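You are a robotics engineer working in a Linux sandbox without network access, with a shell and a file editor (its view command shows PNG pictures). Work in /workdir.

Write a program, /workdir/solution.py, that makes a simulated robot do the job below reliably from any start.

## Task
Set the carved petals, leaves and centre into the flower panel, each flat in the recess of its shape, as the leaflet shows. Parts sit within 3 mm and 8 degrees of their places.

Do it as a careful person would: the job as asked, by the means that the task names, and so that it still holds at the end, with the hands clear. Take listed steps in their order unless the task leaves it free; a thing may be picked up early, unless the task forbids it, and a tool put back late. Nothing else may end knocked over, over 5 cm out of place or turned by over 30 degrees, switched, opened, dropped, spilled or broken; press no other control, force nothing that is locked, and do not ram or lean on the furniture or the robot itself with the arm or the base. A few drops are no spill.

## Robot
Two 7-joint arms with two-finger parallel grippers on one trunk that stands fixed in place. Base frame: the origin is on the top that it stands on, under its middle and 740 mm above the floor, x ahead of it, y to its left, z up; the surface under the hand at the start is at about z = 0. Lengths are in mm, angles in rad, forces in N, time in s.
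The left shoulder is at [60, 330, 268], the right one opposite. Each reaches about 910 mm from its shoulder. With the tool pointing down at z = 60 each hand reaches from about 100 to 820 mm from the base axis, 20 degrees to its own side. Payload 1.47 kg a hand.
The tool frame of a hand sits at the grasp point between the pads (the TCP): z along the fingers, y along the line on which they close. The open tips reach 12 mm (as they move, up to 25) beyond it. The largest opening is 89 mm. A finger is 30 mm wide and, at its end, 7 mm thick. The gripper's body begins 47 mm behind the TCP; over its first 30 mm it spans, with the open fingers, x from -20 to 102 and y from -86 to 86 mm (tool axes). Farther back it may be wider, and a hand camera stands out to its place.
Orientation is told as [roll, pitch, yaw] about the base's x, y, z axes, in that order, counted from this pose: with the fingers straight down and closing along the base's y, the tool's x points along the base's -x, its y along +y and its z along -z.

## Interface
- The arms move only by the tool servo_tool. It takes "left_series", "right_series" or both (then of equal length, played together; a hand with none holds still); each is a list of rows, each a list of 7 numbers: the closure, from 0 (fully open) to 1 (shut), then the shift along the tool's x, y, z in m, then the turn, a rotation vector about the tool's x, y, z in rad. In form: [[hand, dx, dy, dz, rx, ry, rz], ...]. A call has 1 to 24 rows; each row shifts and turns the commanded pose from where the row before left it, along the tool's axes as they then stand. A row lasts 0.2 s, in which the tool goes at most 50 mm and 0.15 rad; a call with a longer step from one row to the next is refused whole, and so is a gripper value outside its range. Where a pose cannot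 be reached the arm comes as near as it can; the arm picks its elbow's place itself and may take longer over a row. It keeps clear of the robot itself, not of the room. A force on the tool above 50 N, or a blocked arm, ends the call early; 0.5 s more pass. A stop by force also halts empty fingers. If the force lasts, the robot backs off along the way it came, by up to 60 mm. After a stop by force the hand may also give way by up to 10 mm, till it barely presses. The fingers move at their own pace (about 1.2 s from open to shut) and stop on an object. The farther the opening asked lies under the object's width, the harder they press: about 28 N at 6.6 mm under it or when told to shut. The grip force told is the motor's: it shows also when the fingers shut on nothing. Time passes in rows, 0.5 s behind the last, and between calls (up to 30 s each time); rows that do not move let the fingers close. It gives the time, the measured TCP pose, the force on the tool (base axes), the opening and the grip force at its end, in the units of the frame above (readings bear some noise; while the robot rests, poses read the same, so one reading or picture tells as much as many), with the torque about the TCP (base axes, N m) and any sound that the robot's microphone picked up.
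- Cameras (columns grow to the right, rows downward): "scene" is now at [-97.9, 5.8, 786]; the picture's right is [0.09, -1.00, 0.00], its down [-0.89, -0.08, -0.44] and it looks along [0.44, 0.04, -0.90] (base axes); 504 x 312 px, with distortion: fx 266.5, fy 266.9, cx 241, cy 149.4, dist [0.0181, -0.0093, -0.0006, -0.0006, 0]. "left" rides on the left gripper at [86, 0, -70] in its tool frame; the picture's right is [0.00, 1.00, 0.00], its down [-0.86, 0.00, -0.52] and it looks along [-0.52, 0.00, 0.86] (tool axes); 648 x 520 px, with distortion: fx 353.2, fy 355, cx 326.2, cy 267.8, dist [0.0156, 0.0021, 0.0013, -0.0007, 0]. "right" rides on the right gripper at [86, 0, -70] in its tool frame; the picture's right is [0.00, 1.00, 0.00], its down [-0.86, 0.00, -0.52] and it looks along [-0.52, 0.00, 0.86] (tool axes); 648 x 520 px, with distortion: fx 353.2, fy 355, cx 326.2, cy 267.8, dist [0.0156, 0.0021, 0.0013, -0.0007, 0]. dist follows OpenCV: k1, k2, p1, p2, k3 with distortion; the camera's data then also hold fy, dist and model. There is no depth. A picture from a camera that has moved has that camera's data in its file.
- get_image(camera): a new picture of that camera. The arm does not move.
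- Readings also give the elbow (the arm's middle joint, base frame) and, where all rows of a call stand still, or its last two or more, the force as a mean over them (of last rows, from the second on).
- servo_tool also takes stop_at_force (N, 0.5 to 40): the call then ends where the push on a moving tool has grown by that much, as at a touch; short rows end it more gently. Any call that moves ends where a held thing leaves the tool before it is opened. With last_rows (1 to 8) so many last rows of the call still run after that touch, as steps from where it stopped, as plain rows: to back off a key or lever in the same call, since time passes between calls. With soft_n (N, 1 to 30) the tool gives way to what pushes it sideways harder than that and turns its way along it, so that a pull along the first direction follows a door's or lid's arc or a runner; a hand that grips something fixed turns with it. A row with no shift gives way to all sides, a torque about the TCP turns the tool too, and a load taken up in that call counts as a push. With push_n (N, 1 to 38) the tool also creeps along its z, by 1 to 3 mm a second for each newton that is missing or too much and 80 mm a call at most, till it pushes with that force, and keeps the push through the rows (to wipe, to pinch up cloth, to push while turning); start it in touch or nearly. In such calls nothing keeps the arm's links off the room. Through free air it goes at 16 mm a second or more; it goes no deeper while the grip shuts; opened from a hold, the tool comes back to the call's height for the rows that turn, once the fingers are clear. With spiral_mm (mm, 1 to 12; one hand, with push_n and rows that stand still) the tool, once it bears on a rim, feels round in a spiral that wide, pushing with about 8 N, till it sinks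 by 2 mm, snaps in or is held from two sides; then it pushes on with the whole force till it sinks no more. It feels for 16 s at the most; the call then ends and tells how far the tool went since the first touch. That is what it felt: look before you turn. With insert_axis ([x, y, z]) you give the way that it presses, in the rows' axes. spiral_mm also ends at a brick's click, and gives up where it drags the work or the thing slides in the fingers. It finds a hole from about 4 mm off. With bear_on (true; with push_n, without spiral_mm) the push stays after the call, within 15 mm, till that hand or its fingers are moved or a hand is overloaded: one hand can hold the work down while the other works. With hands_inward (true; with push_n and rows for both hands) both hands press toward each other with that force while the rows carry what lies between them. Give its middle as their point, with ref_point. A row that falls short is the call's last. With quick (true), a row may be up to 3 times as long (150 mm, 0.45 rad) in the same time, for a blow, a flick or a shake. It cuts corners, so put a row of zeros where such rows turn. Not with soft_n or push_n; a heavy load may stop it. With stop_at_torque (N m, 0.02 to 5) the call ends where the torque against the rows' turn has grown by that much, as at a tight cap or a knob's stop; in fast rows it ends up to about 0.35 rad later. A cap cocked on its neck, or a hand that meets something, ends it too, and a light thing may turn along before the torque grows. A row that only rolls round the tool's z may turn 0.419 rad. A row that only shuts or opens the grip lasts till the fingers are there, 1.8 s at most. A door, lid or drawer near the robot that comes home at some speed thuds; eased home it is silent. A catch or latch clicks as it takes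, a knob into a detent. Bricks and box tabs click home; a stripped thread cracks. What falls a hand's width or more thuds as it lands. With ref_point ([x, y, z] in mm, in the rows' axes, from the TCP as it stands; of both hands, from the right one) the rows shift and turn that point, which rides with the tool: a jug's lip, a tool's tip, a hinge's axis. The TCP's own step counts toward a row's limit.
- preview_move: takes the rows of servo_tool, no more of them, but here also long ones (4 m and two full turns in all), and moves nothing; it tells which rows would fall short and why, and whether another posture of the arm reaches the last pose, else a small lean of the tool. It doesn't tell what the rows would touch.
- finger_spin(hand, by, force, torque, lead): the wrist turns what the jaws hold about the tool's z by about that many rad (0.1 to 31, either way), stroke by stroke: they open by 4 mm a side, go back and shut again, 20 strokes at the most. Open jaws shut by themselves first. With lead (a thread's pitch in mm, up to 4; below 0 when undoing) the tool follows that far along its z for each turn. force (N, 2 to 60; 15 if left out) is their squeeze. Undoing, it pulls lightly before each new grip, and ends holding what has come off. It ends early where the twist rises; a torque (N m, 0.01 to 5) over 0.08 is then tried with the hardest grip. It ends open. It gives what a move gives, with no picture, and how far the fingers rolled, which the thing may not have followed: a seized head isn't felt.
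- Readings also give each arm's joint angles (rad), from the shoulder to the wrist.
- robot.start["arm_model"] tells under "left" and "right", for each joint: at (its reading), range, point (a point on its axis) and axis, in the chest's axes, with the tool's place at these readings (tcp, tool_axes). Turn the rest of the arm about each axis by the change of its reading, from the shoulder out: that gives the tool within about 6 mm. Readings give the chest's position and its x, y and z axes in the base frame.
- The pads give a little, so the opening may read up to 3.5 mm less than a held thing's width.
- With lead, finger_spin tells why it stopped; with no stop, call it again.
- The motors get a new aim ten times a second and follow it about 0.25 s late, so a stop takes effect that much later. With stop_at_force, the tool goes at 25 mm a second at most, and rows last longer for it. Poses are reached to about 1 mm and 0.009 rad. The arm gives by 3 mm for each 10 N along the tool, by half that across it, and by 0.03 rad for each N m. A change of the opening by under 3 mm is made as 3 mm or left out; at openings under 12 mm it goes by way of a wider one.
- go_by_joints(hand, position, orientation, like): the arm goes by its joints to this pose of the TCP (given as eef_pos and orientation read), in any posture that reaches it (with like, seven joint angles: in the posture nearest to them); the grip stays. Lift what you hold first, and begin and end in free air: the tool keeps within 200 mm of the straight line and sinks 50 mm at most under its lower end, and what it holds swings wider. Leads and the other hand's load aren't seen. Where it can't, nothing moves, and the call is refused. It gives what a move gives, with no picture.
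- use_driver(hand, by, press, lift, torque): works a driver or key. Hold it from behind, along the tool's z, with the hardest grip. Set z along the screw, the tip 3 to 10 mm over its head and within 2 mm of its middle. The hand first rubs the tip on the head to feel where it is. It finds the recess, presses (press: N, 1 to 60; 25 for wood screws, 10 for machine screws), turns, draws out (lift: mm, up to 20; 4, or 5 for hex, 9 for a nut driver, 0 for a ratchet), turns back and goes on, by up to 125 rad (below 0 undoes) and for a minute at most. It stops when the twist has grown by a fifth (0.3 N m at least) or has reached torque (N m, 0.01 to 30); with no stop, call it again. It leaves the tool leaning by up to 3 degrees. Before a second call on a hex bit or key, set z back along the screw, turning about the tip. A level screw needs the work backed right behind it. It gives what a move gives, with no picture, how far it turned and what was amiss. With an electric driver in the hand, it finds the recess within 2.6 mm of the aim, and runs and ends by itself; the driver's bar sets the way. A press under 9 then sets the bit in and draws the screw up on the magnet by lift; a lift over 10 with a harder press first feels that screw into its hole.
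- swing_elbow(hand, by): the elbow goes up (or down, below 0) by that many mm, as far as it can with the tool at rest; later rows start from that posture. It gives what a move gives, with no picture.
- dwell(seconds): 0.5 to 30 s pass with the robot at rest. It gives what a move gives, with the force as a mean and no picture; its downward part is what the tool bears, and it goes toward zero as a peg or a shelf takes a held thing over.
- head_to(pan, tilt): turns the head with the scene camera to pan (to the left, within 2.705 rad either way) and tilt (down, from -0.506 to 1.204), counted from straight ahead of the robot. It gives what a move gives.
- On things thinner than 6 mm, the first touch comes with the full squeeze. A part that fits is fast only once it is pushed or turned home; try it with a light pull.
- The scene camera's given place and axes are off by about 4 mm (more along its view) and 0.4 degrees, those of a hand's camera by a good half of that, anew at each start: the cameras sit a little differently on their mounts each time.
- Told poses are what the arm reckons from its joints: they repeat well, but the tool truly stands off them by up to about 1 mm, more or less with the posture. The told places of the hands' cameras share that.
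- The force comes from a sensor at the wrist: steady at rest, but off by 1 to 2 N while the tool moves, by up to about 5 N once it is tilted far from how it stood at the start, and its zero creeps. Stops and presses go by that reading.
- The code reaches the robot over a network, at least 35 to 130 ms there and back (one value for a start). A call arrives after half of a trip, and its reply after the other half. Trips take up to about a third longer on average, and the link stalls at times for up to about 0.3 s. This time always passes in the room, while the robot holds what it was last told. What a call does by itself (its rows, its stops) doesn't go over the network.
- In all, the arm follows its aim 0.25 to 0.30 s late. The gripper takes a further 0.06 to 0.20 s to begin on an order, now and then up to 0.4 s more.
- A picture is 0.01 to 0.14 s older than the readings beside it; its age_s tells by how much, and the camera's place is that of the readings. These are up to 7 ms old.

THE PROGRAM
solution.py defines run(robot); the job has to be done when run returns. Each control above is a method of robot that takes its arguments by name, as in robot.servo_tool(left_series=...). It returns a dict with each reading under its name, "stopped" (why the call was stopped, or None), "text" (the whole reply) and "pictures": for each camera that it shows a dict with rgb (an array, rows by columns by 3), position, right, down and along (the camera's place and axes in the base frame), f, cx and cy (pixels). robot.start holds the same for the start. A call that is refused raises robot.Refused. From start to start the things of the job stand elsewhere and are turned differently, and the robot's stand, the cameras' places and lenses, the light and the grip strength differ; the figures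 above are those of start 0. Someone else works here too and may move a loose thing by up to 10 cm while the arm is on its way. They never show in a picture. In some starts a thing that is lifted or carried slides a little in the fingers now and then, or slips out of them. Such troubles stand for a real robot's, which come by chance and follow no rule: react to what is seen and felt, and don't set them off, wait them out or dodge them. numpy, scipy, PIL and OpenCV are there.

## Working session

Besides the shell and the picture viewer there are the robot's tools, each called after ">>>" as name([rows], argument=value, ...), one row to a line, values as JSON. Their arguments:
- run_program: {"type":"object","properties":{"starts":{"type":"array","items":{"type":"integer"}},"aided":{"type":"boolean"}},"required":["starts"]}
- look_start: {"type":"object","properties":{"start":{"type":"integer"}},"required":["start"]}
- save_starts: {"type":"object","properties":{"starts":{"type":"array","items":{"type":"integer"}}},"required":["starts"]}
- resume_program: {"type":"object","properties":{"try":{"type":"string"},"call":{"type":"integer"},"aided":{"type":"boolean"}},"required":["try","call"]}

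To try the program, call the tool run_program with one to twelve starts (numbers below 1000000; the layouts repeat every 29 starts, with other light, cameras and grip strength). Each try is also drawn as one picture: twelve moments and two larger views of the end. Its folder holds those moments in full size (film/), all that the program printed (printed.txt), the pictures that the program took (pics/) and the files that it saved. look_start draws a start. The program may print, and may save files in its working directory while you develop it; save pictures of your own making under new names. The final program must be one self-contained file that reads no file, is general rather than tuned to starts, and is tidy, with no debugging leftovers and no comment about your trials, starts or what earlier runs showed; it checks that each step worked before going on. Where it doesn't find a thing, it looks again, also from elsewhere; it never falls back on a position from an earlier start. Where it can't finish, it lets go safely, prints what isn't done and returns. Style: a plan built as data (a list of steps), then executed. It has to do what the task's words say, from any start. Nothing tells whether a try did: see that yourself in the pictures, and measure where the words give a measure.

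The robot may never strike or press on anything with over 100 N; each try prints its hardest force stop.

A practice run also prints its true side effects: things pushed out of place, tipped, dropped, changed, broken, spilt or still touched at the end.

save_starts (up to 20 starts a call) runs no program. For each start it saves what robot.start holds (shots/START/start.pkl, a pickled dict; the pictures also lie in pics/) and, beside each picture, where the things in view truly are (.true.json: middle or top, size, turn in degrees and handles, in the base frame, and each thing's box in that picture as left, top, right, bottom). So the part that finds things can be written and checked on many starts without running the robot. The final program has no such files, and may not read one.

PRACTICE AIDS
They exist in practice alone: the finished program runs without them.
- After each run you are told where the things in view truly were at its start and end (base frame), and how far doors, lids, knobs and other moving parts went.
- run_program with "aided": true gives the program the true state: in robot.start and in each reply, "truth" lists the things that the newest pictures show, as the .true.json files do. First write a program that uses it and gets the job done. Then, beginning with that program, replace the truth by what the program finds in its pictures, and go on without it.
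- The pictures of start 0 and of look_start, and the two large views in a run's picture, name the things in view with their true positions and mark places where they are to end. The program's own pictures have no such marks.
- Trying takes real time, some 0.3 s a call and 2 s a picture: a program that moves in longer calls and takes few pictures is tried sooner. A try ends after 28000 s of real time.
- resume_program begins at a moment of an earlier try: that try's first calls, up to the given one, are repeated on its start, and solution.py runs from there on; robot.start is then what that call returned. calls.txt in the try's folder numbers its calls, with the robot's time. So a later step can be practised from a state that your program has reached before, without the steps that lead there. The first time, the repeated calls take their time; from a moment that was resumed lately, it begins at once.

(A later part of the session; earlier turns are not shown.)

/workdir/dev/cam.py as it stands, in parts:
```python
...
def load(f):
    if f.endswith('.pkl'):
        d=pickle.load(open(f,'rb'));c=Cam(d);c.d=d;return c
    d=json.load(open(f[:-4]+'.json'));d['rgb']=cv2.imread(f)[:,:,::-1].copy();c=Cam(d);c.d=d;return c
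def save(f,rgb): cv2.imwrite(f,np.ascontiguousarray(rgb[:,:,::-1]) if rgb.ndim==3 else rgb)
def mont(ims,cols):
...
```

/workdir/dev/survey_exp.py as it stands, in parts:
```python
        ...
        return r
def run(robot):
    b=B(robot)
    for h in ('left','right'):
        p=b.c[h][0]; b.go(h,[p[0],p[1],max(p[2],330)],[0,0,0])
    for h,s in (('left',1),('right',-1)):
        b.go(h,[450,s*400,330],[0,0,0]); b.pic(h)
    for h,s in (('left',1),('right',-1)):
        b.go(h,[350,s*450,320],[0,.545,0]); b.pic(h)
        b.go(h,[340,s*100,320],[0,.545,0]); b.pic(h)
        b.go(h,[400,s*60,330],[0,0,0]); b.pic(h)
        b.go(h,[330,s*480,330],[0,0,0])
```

>>> run_program(starts=[0,1,2,3], aided=true)

```text
start 0: the program ran to its end; ended at 22 s after 20 calls; force stops 0; side effects: none; picture: runs/007_start0/film.png
truly, at the start (base frame, mm): round petal middle [505.0, -386.0, 10.0], turned 164.0 degrees; round petal middle [370.0, -375.0, 10.0], turned -71.0 degrees; round petal middle [291.0, -273.0, 10.0], turned 165.0 degrees; round petal middle [384.0, -146.0, 10.0], turned 59.0 degrees; round petal middle [273.0, -358.0, 10.0], turned 59.0 degrees; round petal middle [88.0, -183.0, 10.0], turned 59.0 degrees; round petal middle [460.0, -295.0, 10.0], turned -177.0 degrees; round petal middle [486.0, -249.0, 10.0], turned 176.0 degrees; long petal middle [77.0, 115.0, 8.0], turned -46.0 degrees; long petal middle [235.0, 447.0, 8.0], turned 2.0 degrees; long petal middle [357.0, 418.0, 8.0], turned -155.0 degrees; long petal middle [367.0, 314.0, 8.0], turned 177.0 degrees; short petal middle [503.0, 338.0, 8.0], turned 98.0 degrees; short petal middle [471.0, 472.0, 8.0], turned 92.0 degrees; short petal middle [163.0, 213.0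, 8.0], turned 103.0 degrees; short petal middle [203.0, 294.0, 8.0], turned -126.0 degrees
truly, at the end (base frame, mm): round petal middle [505.0, -386.0, 10.0], turned 164.0 degrees; round petal middle [370.0, -375.0, 10.0], turned -71.0 degrees; round petal middle [291.0, -273.0, 10.0], turned 165.0 degrees; round petal middle [384.0, -146.0, 10.0], turned 59.0 degrees; round petal middle [273.0, -358.0, 10.0], turned 59.0 degrees; round petal middle [88.0, -183.0, 10.0], turned 59.0 degrees; round petal middle [460.0, -295.0, 10.0], turned -177.0 degrees; round petal middle [486.0, -249.0, 10.0], turned 176.0 degrees; long petal middle [77.0, 115.0, 8.0], turned -46.0 degrees; long petal middle [235.0, 447.0, 8.0], turned 2.0 degrees; long petal middle [357.0, 418.0, 8.0], turned -155.0 degrees; long petal middle [367.0, 314.0, 8.0], turned 177.0 degrees; short petal middle [503.0, 338.0, 8.0], turned 98.0 degrees; short petal middle [471.0, 472.0, 8.0], turned 92.0 degrees; short petal middle [163.0, 213.0, 8.0], turned 103.0 degrees; short petal middle [203.0, 294.0, 8.0], turned -126.0 degrees
 l [444.2 129.7 330. ] err [0.  0.2 0.9] [-2. -2. -0.] F [0.0, -0.2, 0.5] w 88.8 0.1 t 1.0 
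 r [ 480.  -298.6  330. ] err [ 0.1 -0.5 -0.2] [ 2. -1.  0.] F [0.3, -0.4, 0.1] w 88.8 0.0 t 2.0 
 l [450. 400. 330.] err [0.  0.6 0.4] [-2.  0.  0.] F [0.2, -0.1, 0.0] w 88.8 0.1 t 4.1 
 r [ 450. -400.  330.] err [-0.2 -0.2  0.4] [ 2. -1.  2.] F [0.1, -0.3, 0.1] w 88.8 0.0 t 5.4 
 l [350. 450. 320.] err [ 0.5 -0.4  0.6] [-2.59 -5.99 -3.45] F [0.7, 0.3, 0.2] w 88.8 0.0 t 6.8 
 l [340. 100. 320.] err [-0.7 -0.6  0.8] [ 2.56  3.   -1.56] F [1.0, -0.1, 0.4] w 88.8 0.1 t 9.0 
 l [400.  60. 330.] err [-0.2 -0.7  0.6] [ 0. -2.  2.] F [0.2, 0.4, -0.1] w 88.8 0.0 t 10.5 
 l [330. 480. 330.] err [ 0.5 -1.5  0.1] [-0.  2.  2.] F [0.3, 0.1, -0.1] w 88.8 0.2 t 13.9 
 r [ 350. -450.  320.] err [-0.3 -0.2  0.8] [-1.72 -2.   -2.96] F [-0.3, 0.1, 0.4] w 88.8 0.3 t 15.3 
 r [ 340. -100.  320.] err [-0.6  0.1  0.8] [-4.27  2.    2.6 ] F [0.4, -0.2, 0.5] w 88.8 0.0 t 17.5 
 r [400. -60. 330.] err [-0.1 -0.2  0.6] [-4.  2.  0.] F [0.4, -0.1, 0.5] w 88.8 0.1 t 18.9 
 r [ 330. -480.  330.] err [0.1 0.3 0.4] [-2.  2.  0.] F [0.1, -0.1, 0.5] w 88.8 0.1 t 22.4

start 1: the program ran to its end; ended at 24 s after 20 calls; force stops 0; side effects: none; picture: runs/007_start1/film.png
truly, at the start (base frame, mm): round petal middle [566.0, -480.0, 10.0], turned -22.0 degrees; round petal middle [423.0, -475.0, 10.0], turned -121.0 degrees; round petal middle [289.0, -395.0, 10.0], turned 112.0 degrees; round petal middle [458.0, -205.0, 10.0], turned -178.0 degrees; round petal middle [481.0, -469.0, 10.0], turned -41.0 degrees; round petal middle [90.0, -405.0, 10.0], turned -107.0 degrees; round petal middle [169.0, -300.0, 10.0], turned -64.0 degrees; round petal middle [369.0, -425.0, 10.0], turned -49.0 degrees; long petal middle [419.0, 345.0, 8.0], turned -90.0 degrees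; long petal middle [142.0, 112.0, 8.0], turned -169.0 degrees; long petal middle [249.0, 144.0, 8.0], turned 66.0 degrees; short petal middle [463.0, -9.0, 8.0], turned -75.0 degrees; short petal middle [351.0, 184.0, 8.0], turned -15.0 degrees; short petal middle [373.0, 247.0, 8.0], turned -142.0 degrees; short petal middle [236.0, 312.0, 8.0], turned 156.0 degrees; carved leaf middle [544.0, 191.0, 8.0], turned 57.0 degrees
truly, at the end (base frame, mm): round petal middle [566.0, -480.0, 10.0], turned -22.0 degrees; round petal middle [423.0, -475.0, 10.0], turned -121.0 degrees; round petal middle [289.0, -395.0, 10.0], turned 112.0 degrees; round petal middle [458.0, -205.0, 10.0], turned -178.0 degrees; round petal middle [481.0, -469.0, 10.0], turned -41.0 degrees; round petal middle [90.0, -405.0, 10.0], turned -107.0 degrees; round petal middle [169.0, -300.0, 10.0], turned -64.0 degrees; round petal middle [369.0, -425.0, 10.0], turned -49.0 degrees; long petal middle [419.0, 345.0, 8.0], turned -90.0 degrees; long petal middle [142.0, 112.0, 8.0], turned -169.0 degrees; long petal middle [249.0, 144.0, 8.0], turned 66.0 degrees; short petal middle [463.0, -9.0, 8.0], turned -75.0 degrees; short petal middle [351.0, 184.0, 8.0], turned -15.0 degrees; short petal middle [373.0, 247.0, 8.0], turned -142.0 degrees; short petal middle [236.0, 312.0, 8.0], turned 156.0 degrees; carved leaf middle [544.0, 191.0, 8.0], turned 57.0 degrees
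 l [380.4  93.1 330. ] err [-0.2  0.3  0. ] [0. 0. 0.] F [0.3, -0.1, 0.0] w 88.8 0.1 t 0.8 
 r [ 405.  -223.8  330. ] err [0.1 0.3 0. ] [ 0. -2.  0.] F [-0.1, 0.2, 0.0] w 88.8 0.0 t 1.6 
 l [450. 400. 330.] err [-0.5 -0.1 -0.2] [-2.  2. -2.] F [0.0, 0.0, 0.0] w 88.8 0.1 t 3.6 
 r [ 450. -400.  330.] err [-0.3 -0.4  0.2] [4. 0. 0.] F [-0.2, 0.3, 0.1] w 88.8 0.1 t 5.3 
 l [350. 450. 320.] err [-0.4 -0.7  0.3] [-0.86 -2.    0.52] F [0.4, 0.0, 0.1] w 88.8 0.1 t 6.8 
 l [340. 100. 320.] err [-0.3 -1.3  0.2] [ 3.42  1.   -0.08] F [0.5, 0.4, 0.0] w 88.8 0.2 t 9.1 
 l [400.  60. 330.] err [-0.7 -0.9  0.6] [0. 0. 0.] F [0.0, -0.1, 0.0] w 88.8 0.1 t 10.6 
 l [330. 480. 330.] err [ 0.5 -0.9  1.2] [ 0. -2.  0.] F [0.2, 0.0, 0.2] w 88.8 0.1 t 14.0 
 r [ 350. -450.  320.] err [-0.5 -0.1  0.6] [ 0. -6.  0.] F [0.0, -0.1, -0.2] w 88.8 0.0 t 15.7 
 r [ 340. -100.  320.] err [0.7 0.1 0.7] [ 0. -6.  0.] F [-0.3, -0.2, 0.0] w 88.8 0.1 t 18.7 
 r [400. -60. 330.] err [ 0.7 -0.4  0.4] [0. 0. 2.] F [-0.1, 0.1, 0.3] w 88.8 0.1 t 20.4 
 r [ 330. -480.  330.] err [0.1 1.4 0.6] [0. 0. 0.] F [0.0, 0.0, 0.1] w 88.8 0.1 t 23.8

start 2: the program ran to its end; ended at 24 s after 20 calls; force stops 0; side effects: none; picture: runs/007_start2/film.png
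truly, at the start (base frame, mm): round petal middle [197.0, -88.0, 10.0], turned 12.0 degrees; round petal middle [465.0, -227.0, 10.0], turned -172.0 degrees; round petal middle [333.0, -400.0, 10.0], turned -82.0 degrees; round petal middle [458.0, -274.0, 10.0], turned 158.0 degrees; round petal middle [510.0, -317.0, 10.0], turned 82.0 degrees; round petal middle [206.0, -245.0, 10.0], turned 13.0 degrees; round petal middle [316.0, -270.0, 10.0], turned -157.0 degrees; round petal middle [385.0, -402.0, 10.0], turned -128.0 degrees; long petal middle [444.0, 254.0, 8.0], turned -95.0 degrees; long petal middle [119.0, 64.0, 8.0], turned -107.0 degrees; long petal middle [512.0, 253.0, 8.0], turned -78.0 degrees; long petal middle [370.0, 385.0, 8.0], turned 107.0 degrees; short petal middle [359.0, 278.0, 8.0], turned -130.0 degrees; short petal middle [106.0, 216.0, 8.0], turned -88.0 degrees; short petal middle [244.0, 215.0, 8.0], turned -4.0 degrees; short petal middle [447.0, 176.0, 8.0], turned -46.0 degrees
truly, at the end (base frame, mm): round petal middle [197.0, -88.0, 10.0], turned 12.0 degrees; round petal middle [465.0, -227.0, 10.0], turned -172.0 degrees; round petal middle [333.0, -400.0, 10.0], turned -82.0 degrees; round petal middle [458.0, -274.0, 10.0], turned 158.0 degrees; round petal middle [510.0, -317.0, 10.0], turned 82.0 degrees; round petal middle [206.0, -245.0, 10.0], turned 13.0 degrees; round petal middle [316.0, -270.0, 10.0], turned -157.0 degrees; round petal middle [385.0, -402.0, 10.0], turned -128.0 degrees; long petal middle [444.0, 254.0, 8.0], turned -95.0 degrees; long petal middle [119.0, 64.0, 8.0], turned -107.0 degrees; long petal middle [512.0, 253.0, 8.0], turned -78.0 degrees; long petal middle [370.0, 385.0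, 8.0], turned 107.0 degrees; short petal middle [359.0, 278.0, 8.0], turned -130.0 degrees; short petal middle [106.0, 216.0, 8.0], turned -88.0 degrees; short petal middle [244.0, 215.0, 8.0], turned -4.0 degrees; short petal middle [447.0, 176.0, 8.0], turned -46.0 degrees
 l [377.5 267.4 330. ] err [ 0.1 -1.1  0.5] [2. 0. 0.] F [-0.2, -0.1, 0.0] w 88.8 0.0 t 0.8 
 r [384.1 -73.9 330. ] err [-0.3 -0.4  0.1] [-2. -0.  3.] F [-0.1, 0.3, -0.2] w 88.8 0.1 t 1.9 
 l [450. 400. 330.] err [-0.1  0.9 -0.5] [-2.  2.  0.] F [-0.1, 0.2, 0.1] w 88.8 0.0 t 3.3 
 r [ 450. -400.  330.] err [-0.8 -1.1 -0.4] [-0.  2.  5.] F [0.2, 0.0, -0.1] w 88.8 0.2 t 5.7 
 l [350. 450. 320.] err [0.  0.  0.3] [-1.71 -2.   -0.96] F [-0.3, -0.1, 0.5] w 88.8 0.0 t 7.2 
 l [340. 100. 320.] err [ 0.1 -0.2  0.8] [ 4.27  3.   -0.6 ] F [0.2, 0.2, 0.4] w 88.8 0.0 t 9.6 
 l [400.  60. 330.] err [ 0.1 -0.4  0.8] [-1. -2. -2.] F [-0.7, 0.0, -0.2] w 88.8 0.0 t 11.3 
 l [330. 480. 330.] err [-0.3  0.   0.5] [-3. -2. -0.] F [-0.5, -0.1, 0.1] w 88.8 0.2 t 14.2 
 r [ 350. -450.  320.] err [-0.2 -0.6  0. ] [-2.57 -2.   -0.45] F [0.0, -0.5, 0.0] w 88.8 0.1 t 15.7 
 r [ 340. -100.  320.] err [-0.3 -0.6  0.2] [-4.28  0.01 -0.41] F [-0.3, -0.5, -0.2] w 88.8 0.0 t 18.8 
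 r [400. -60. 330.] err [-0.2 -1.4  0. ] [-4.   -1.99 -5.  ] F [-0.3, 0.1, -0.2] w 88.8 0.1 t 20.5 
 r [ 330. -480.  330.] err [0.2 0.9 1.1] [-2.   -1.99 -5.  ] F [-0.3, 0.1, -0.1] w 88.8 0.0 t 24.1

start 3: the program ran to its end; ended at 24 s after 20 calls; force stops 0; side effects: none; picture: runs/007_start3/film.png
truly, at the start (base frame, mm): round petal middle [301.0, -366.0, 10.0], turned -34.0 degrees; round petal middle [459.0, -164.0, 10.0], turned 82.0 degrees; round petal middle [447.0, -44.0, 10.0], turned 13.0 degrees; round petal middle [357.0, -350.0, 10.0], turned 53.0 degrees; round petal middle [228.0, -355.0, 10.0], turned 114.0 degrees; round petal middle [138.0, -99.0, 10.0], turned 109.0 degrees; round petal middle [533.0, -387.0, 10.0], turned 129.0 degrees; round petal middle [568.0, -312.0, 10.0], turned 31.0 degrees; long petal middle [205.0, 344.0, 8.0], turned -151.0 degrees; long petal middle [297.0, 262.0, 8.0], turned 120.0 degrees; long petal middle [401.0, 323.0, 8.0], turned 25.0 degrees; long petal middle [484.0, 291.0, 8.0], turned -154.0 degrees; short petal middle [159.0, 249.0, 8.0], turned -153.0 degrees; short petal middle [430.0, 439.0, 8.0], turned 26.0 degrees; short petal middle [170.0, 89.0, 8.0], turned 45.0 degrees; short petal middle [291.0, 430.0, 8.0], turned 128.0 degrees
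truly, at the end (base frame, mm): round petal middle [301.0, -366.0, 10.0], turned -34.0 degrees; round petal middle [459.0, -164.0, 10.0], turned 82.0 degrees; round petal middle [447.0, -44.0, 10.0], turned 13.0 degrees; round petal middle [357.0, -350.0, 10.0], turned 53.0 degrees; round petal middle [228.0, -355.0, 10.0], turned 114.0 degrees; round petal middle [138.0, -99.0, 10.0], turned 109.0 degrees; round petal middle [533.0, -387.0, 10.0], turned 129.0 degrees; round petal middle [568.0, -312.0, 10.0], turned 31.0 degrees; long petal middle [205.0, 344.0, 8.0], turned -151.0 degrees; long petal middle [297.0, 262.0, 8.0], turned 120.0 degrees; long petal middle [401.0, 323.0, 8.0], turned 25.0 degrees; long petal middle [484.0, 291.0, 8.0], turned -154.0 degrees; short petal middle [159.0, 249.0, 8.0], turned -153.0 degrees; short petal middle [430.0, 439.0, 8.0], turned 26.0 degrees; short petal middle [170.0, 89.0, 8.0], turned 45.0 degrees; short petal middle [291.0, 430.0, 8.0], turned 128.0 degrees
 l [425.8 182.1 330. ] err [0.2 0.1 0.5] [ 0. -4.  0.] F [-0.2, -0.1, 0.0] w 88.8 0.1 t 1.0 
 r [ 410.4 -214.3  330. ] err [-0.8 -0.5 -0.1] [0. 0. 0.] F [0.0, 0.1, -0.1] w 88.8 0.0 t 2.0 
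 l [450. 400. 330.] err [ 0.   1.1 -0.5] [0. 0. 0.] F [-0.1, 0.0, -0.2] w 88.8 0.1 t 3.6 
 r [ 450. -400.  330.] err [-0.1  1.1 -0.2] [0. 0. 0.] F [0.1, 0.0, 0.0] w 88.8 0.0 t 6.1 
 l [350. 450. 320.] err [ 0.1  0.1 -0.4] [ 0. -4.  2.] F [-0.1, 0.1, 0.1] w 88.8 0.0 t 7.6 
 l [340. 100. 320.] err [-0.6 -0.6  0.7] [ 4.28 -2.   -0.59] F [0.0, 0.1, -0.1] w 88.8 0.0 t 9.9 
 l [400.  60. 330.] err [-0.5 -0.8  0. ] [-1.99  7.   -2.99] F [-0.4, 0.0, -0.2] w 88.8 0.1 t 11.3 
 l [330. 480. 330.] err [-0.1  0.   0.2] [-2.  5.  0.] F [-0.2, 0.0, -0.1] w 88.8 0.1 t 14.2 
 r [ 350. -450.  320.] err [ 0.1  0.1 -0.5] [-1.71  1.   -1.96] F [-0.3, 0.0, -0.3] w 88.8 0.1 t 16.4 
 r [ 340. -100.  320.] err [-1.   0.7  1.3] [-5.98  1.01 -1.37] F [-0.3, -0.2, -0.4] w 88.8 0.0 t 18.7 
 r [400. -60. 330.] err [0.2 0.3 0.3] [-1.99  5.   -2.99] F [0.1, 0.0, -0.1] w 88.8 0.1 t 20.1 
 r [ 330. -480.  330.] err [0.6 0.7 1.3] [-2.    5.   -0.99] F [0.0, 0.0, -0.1] w 88.8 0.1 t 23.6
```

```bash
cd /workdir; python3 - <<'E'
import sys; sys.path.insert(0,'dev')
from cam import *
ims=[cv2.resize(load(f'runs/007_start1/p{i:03d}.pkl').rgb,None,fx=.62,fy=.62,interpolation=cv2.INTER_AREA) for i in (6,7,4,3,2,8,5,1)]
ims+=[cv2.resize(load(f'runs/007_start3/p{i:03d}.pkl').rgb,None,fx=.62,fy=.62,interpolation=cv2.INTER_AREA) for i in (6,7,4,3,2,8,5,1)]
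save('dev/o.png',mont(ims,4))
E
```

```text
(no output)
```

View /workdir/dev/o.png

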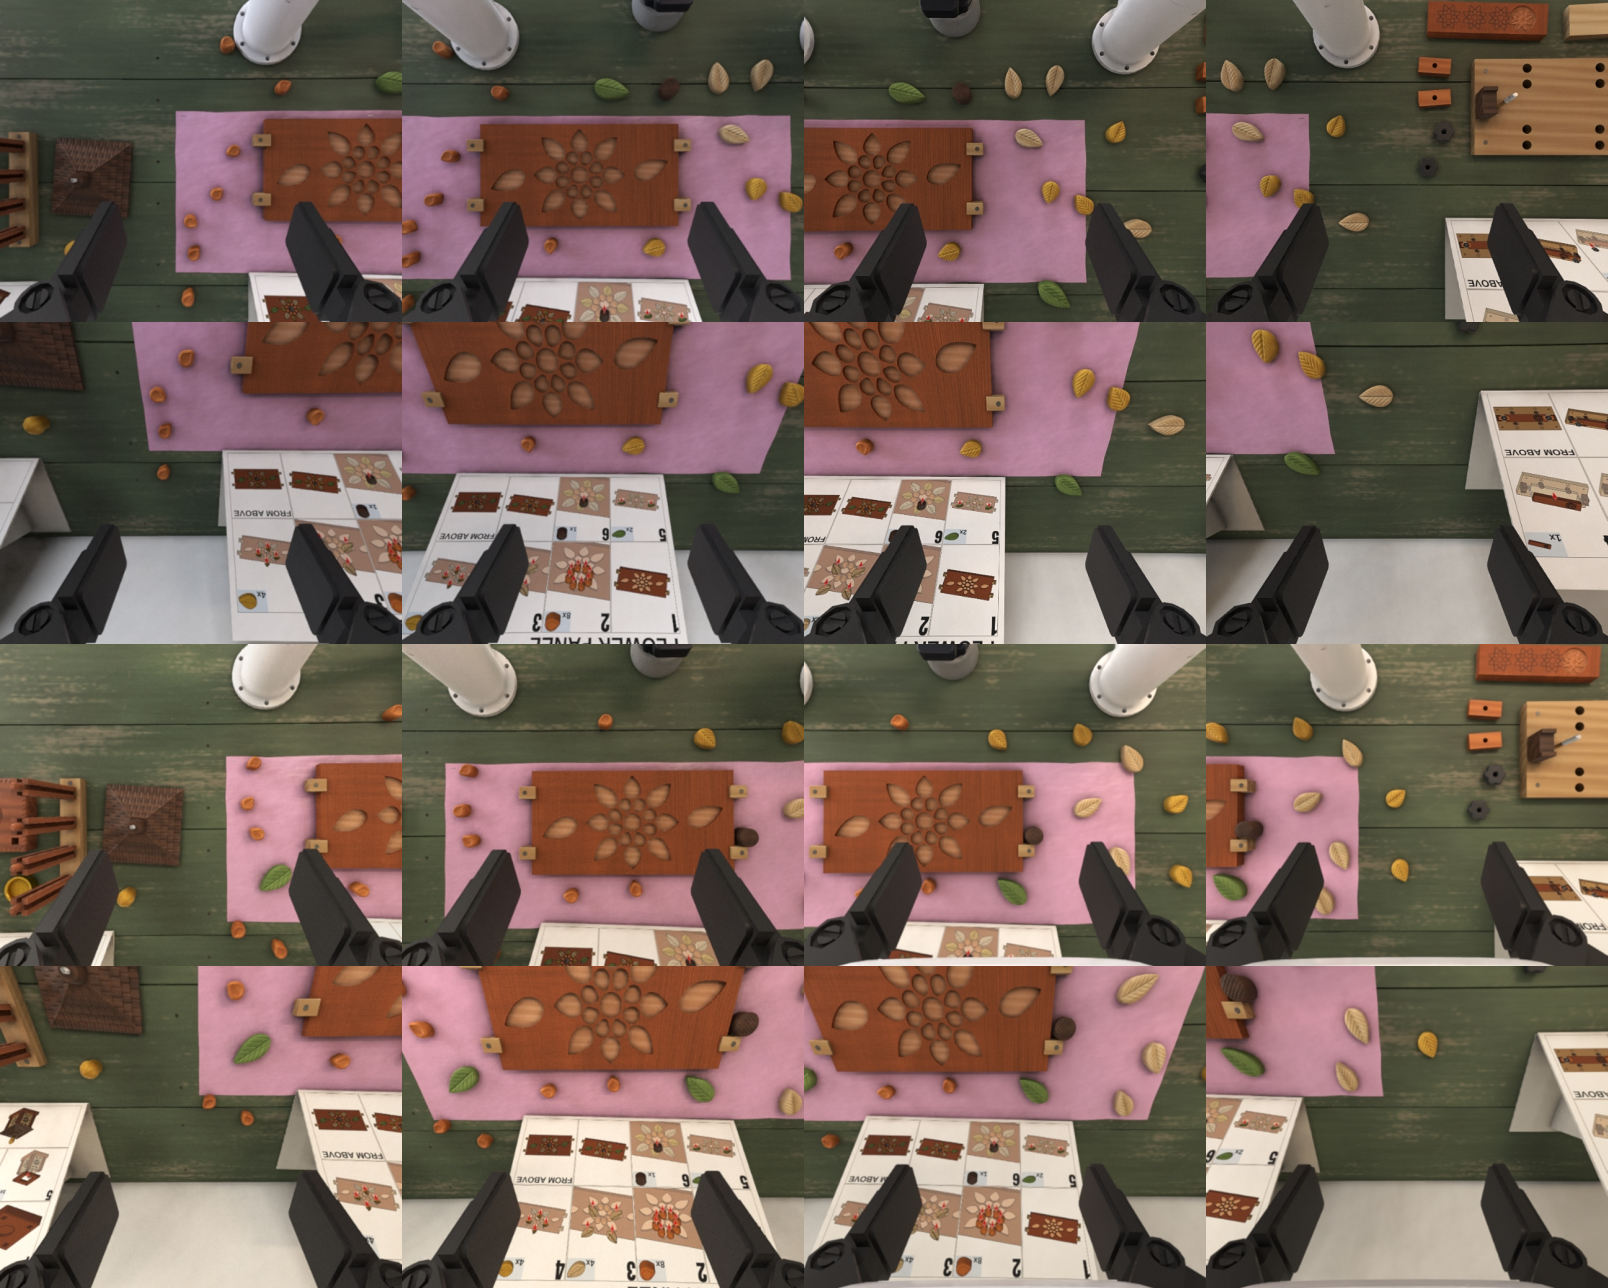

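```bash
cd /workdir
sed -i 's/^def run(robot):/def print(*a): pass\ndef run(robot):/' solution.py; tail -14 solution.py | head -3
```

```text
        pickle.dump(d,open(f'{name or "p%03d"%s.n}.pkl','wb'))
        return r
def print(*a): pass
```

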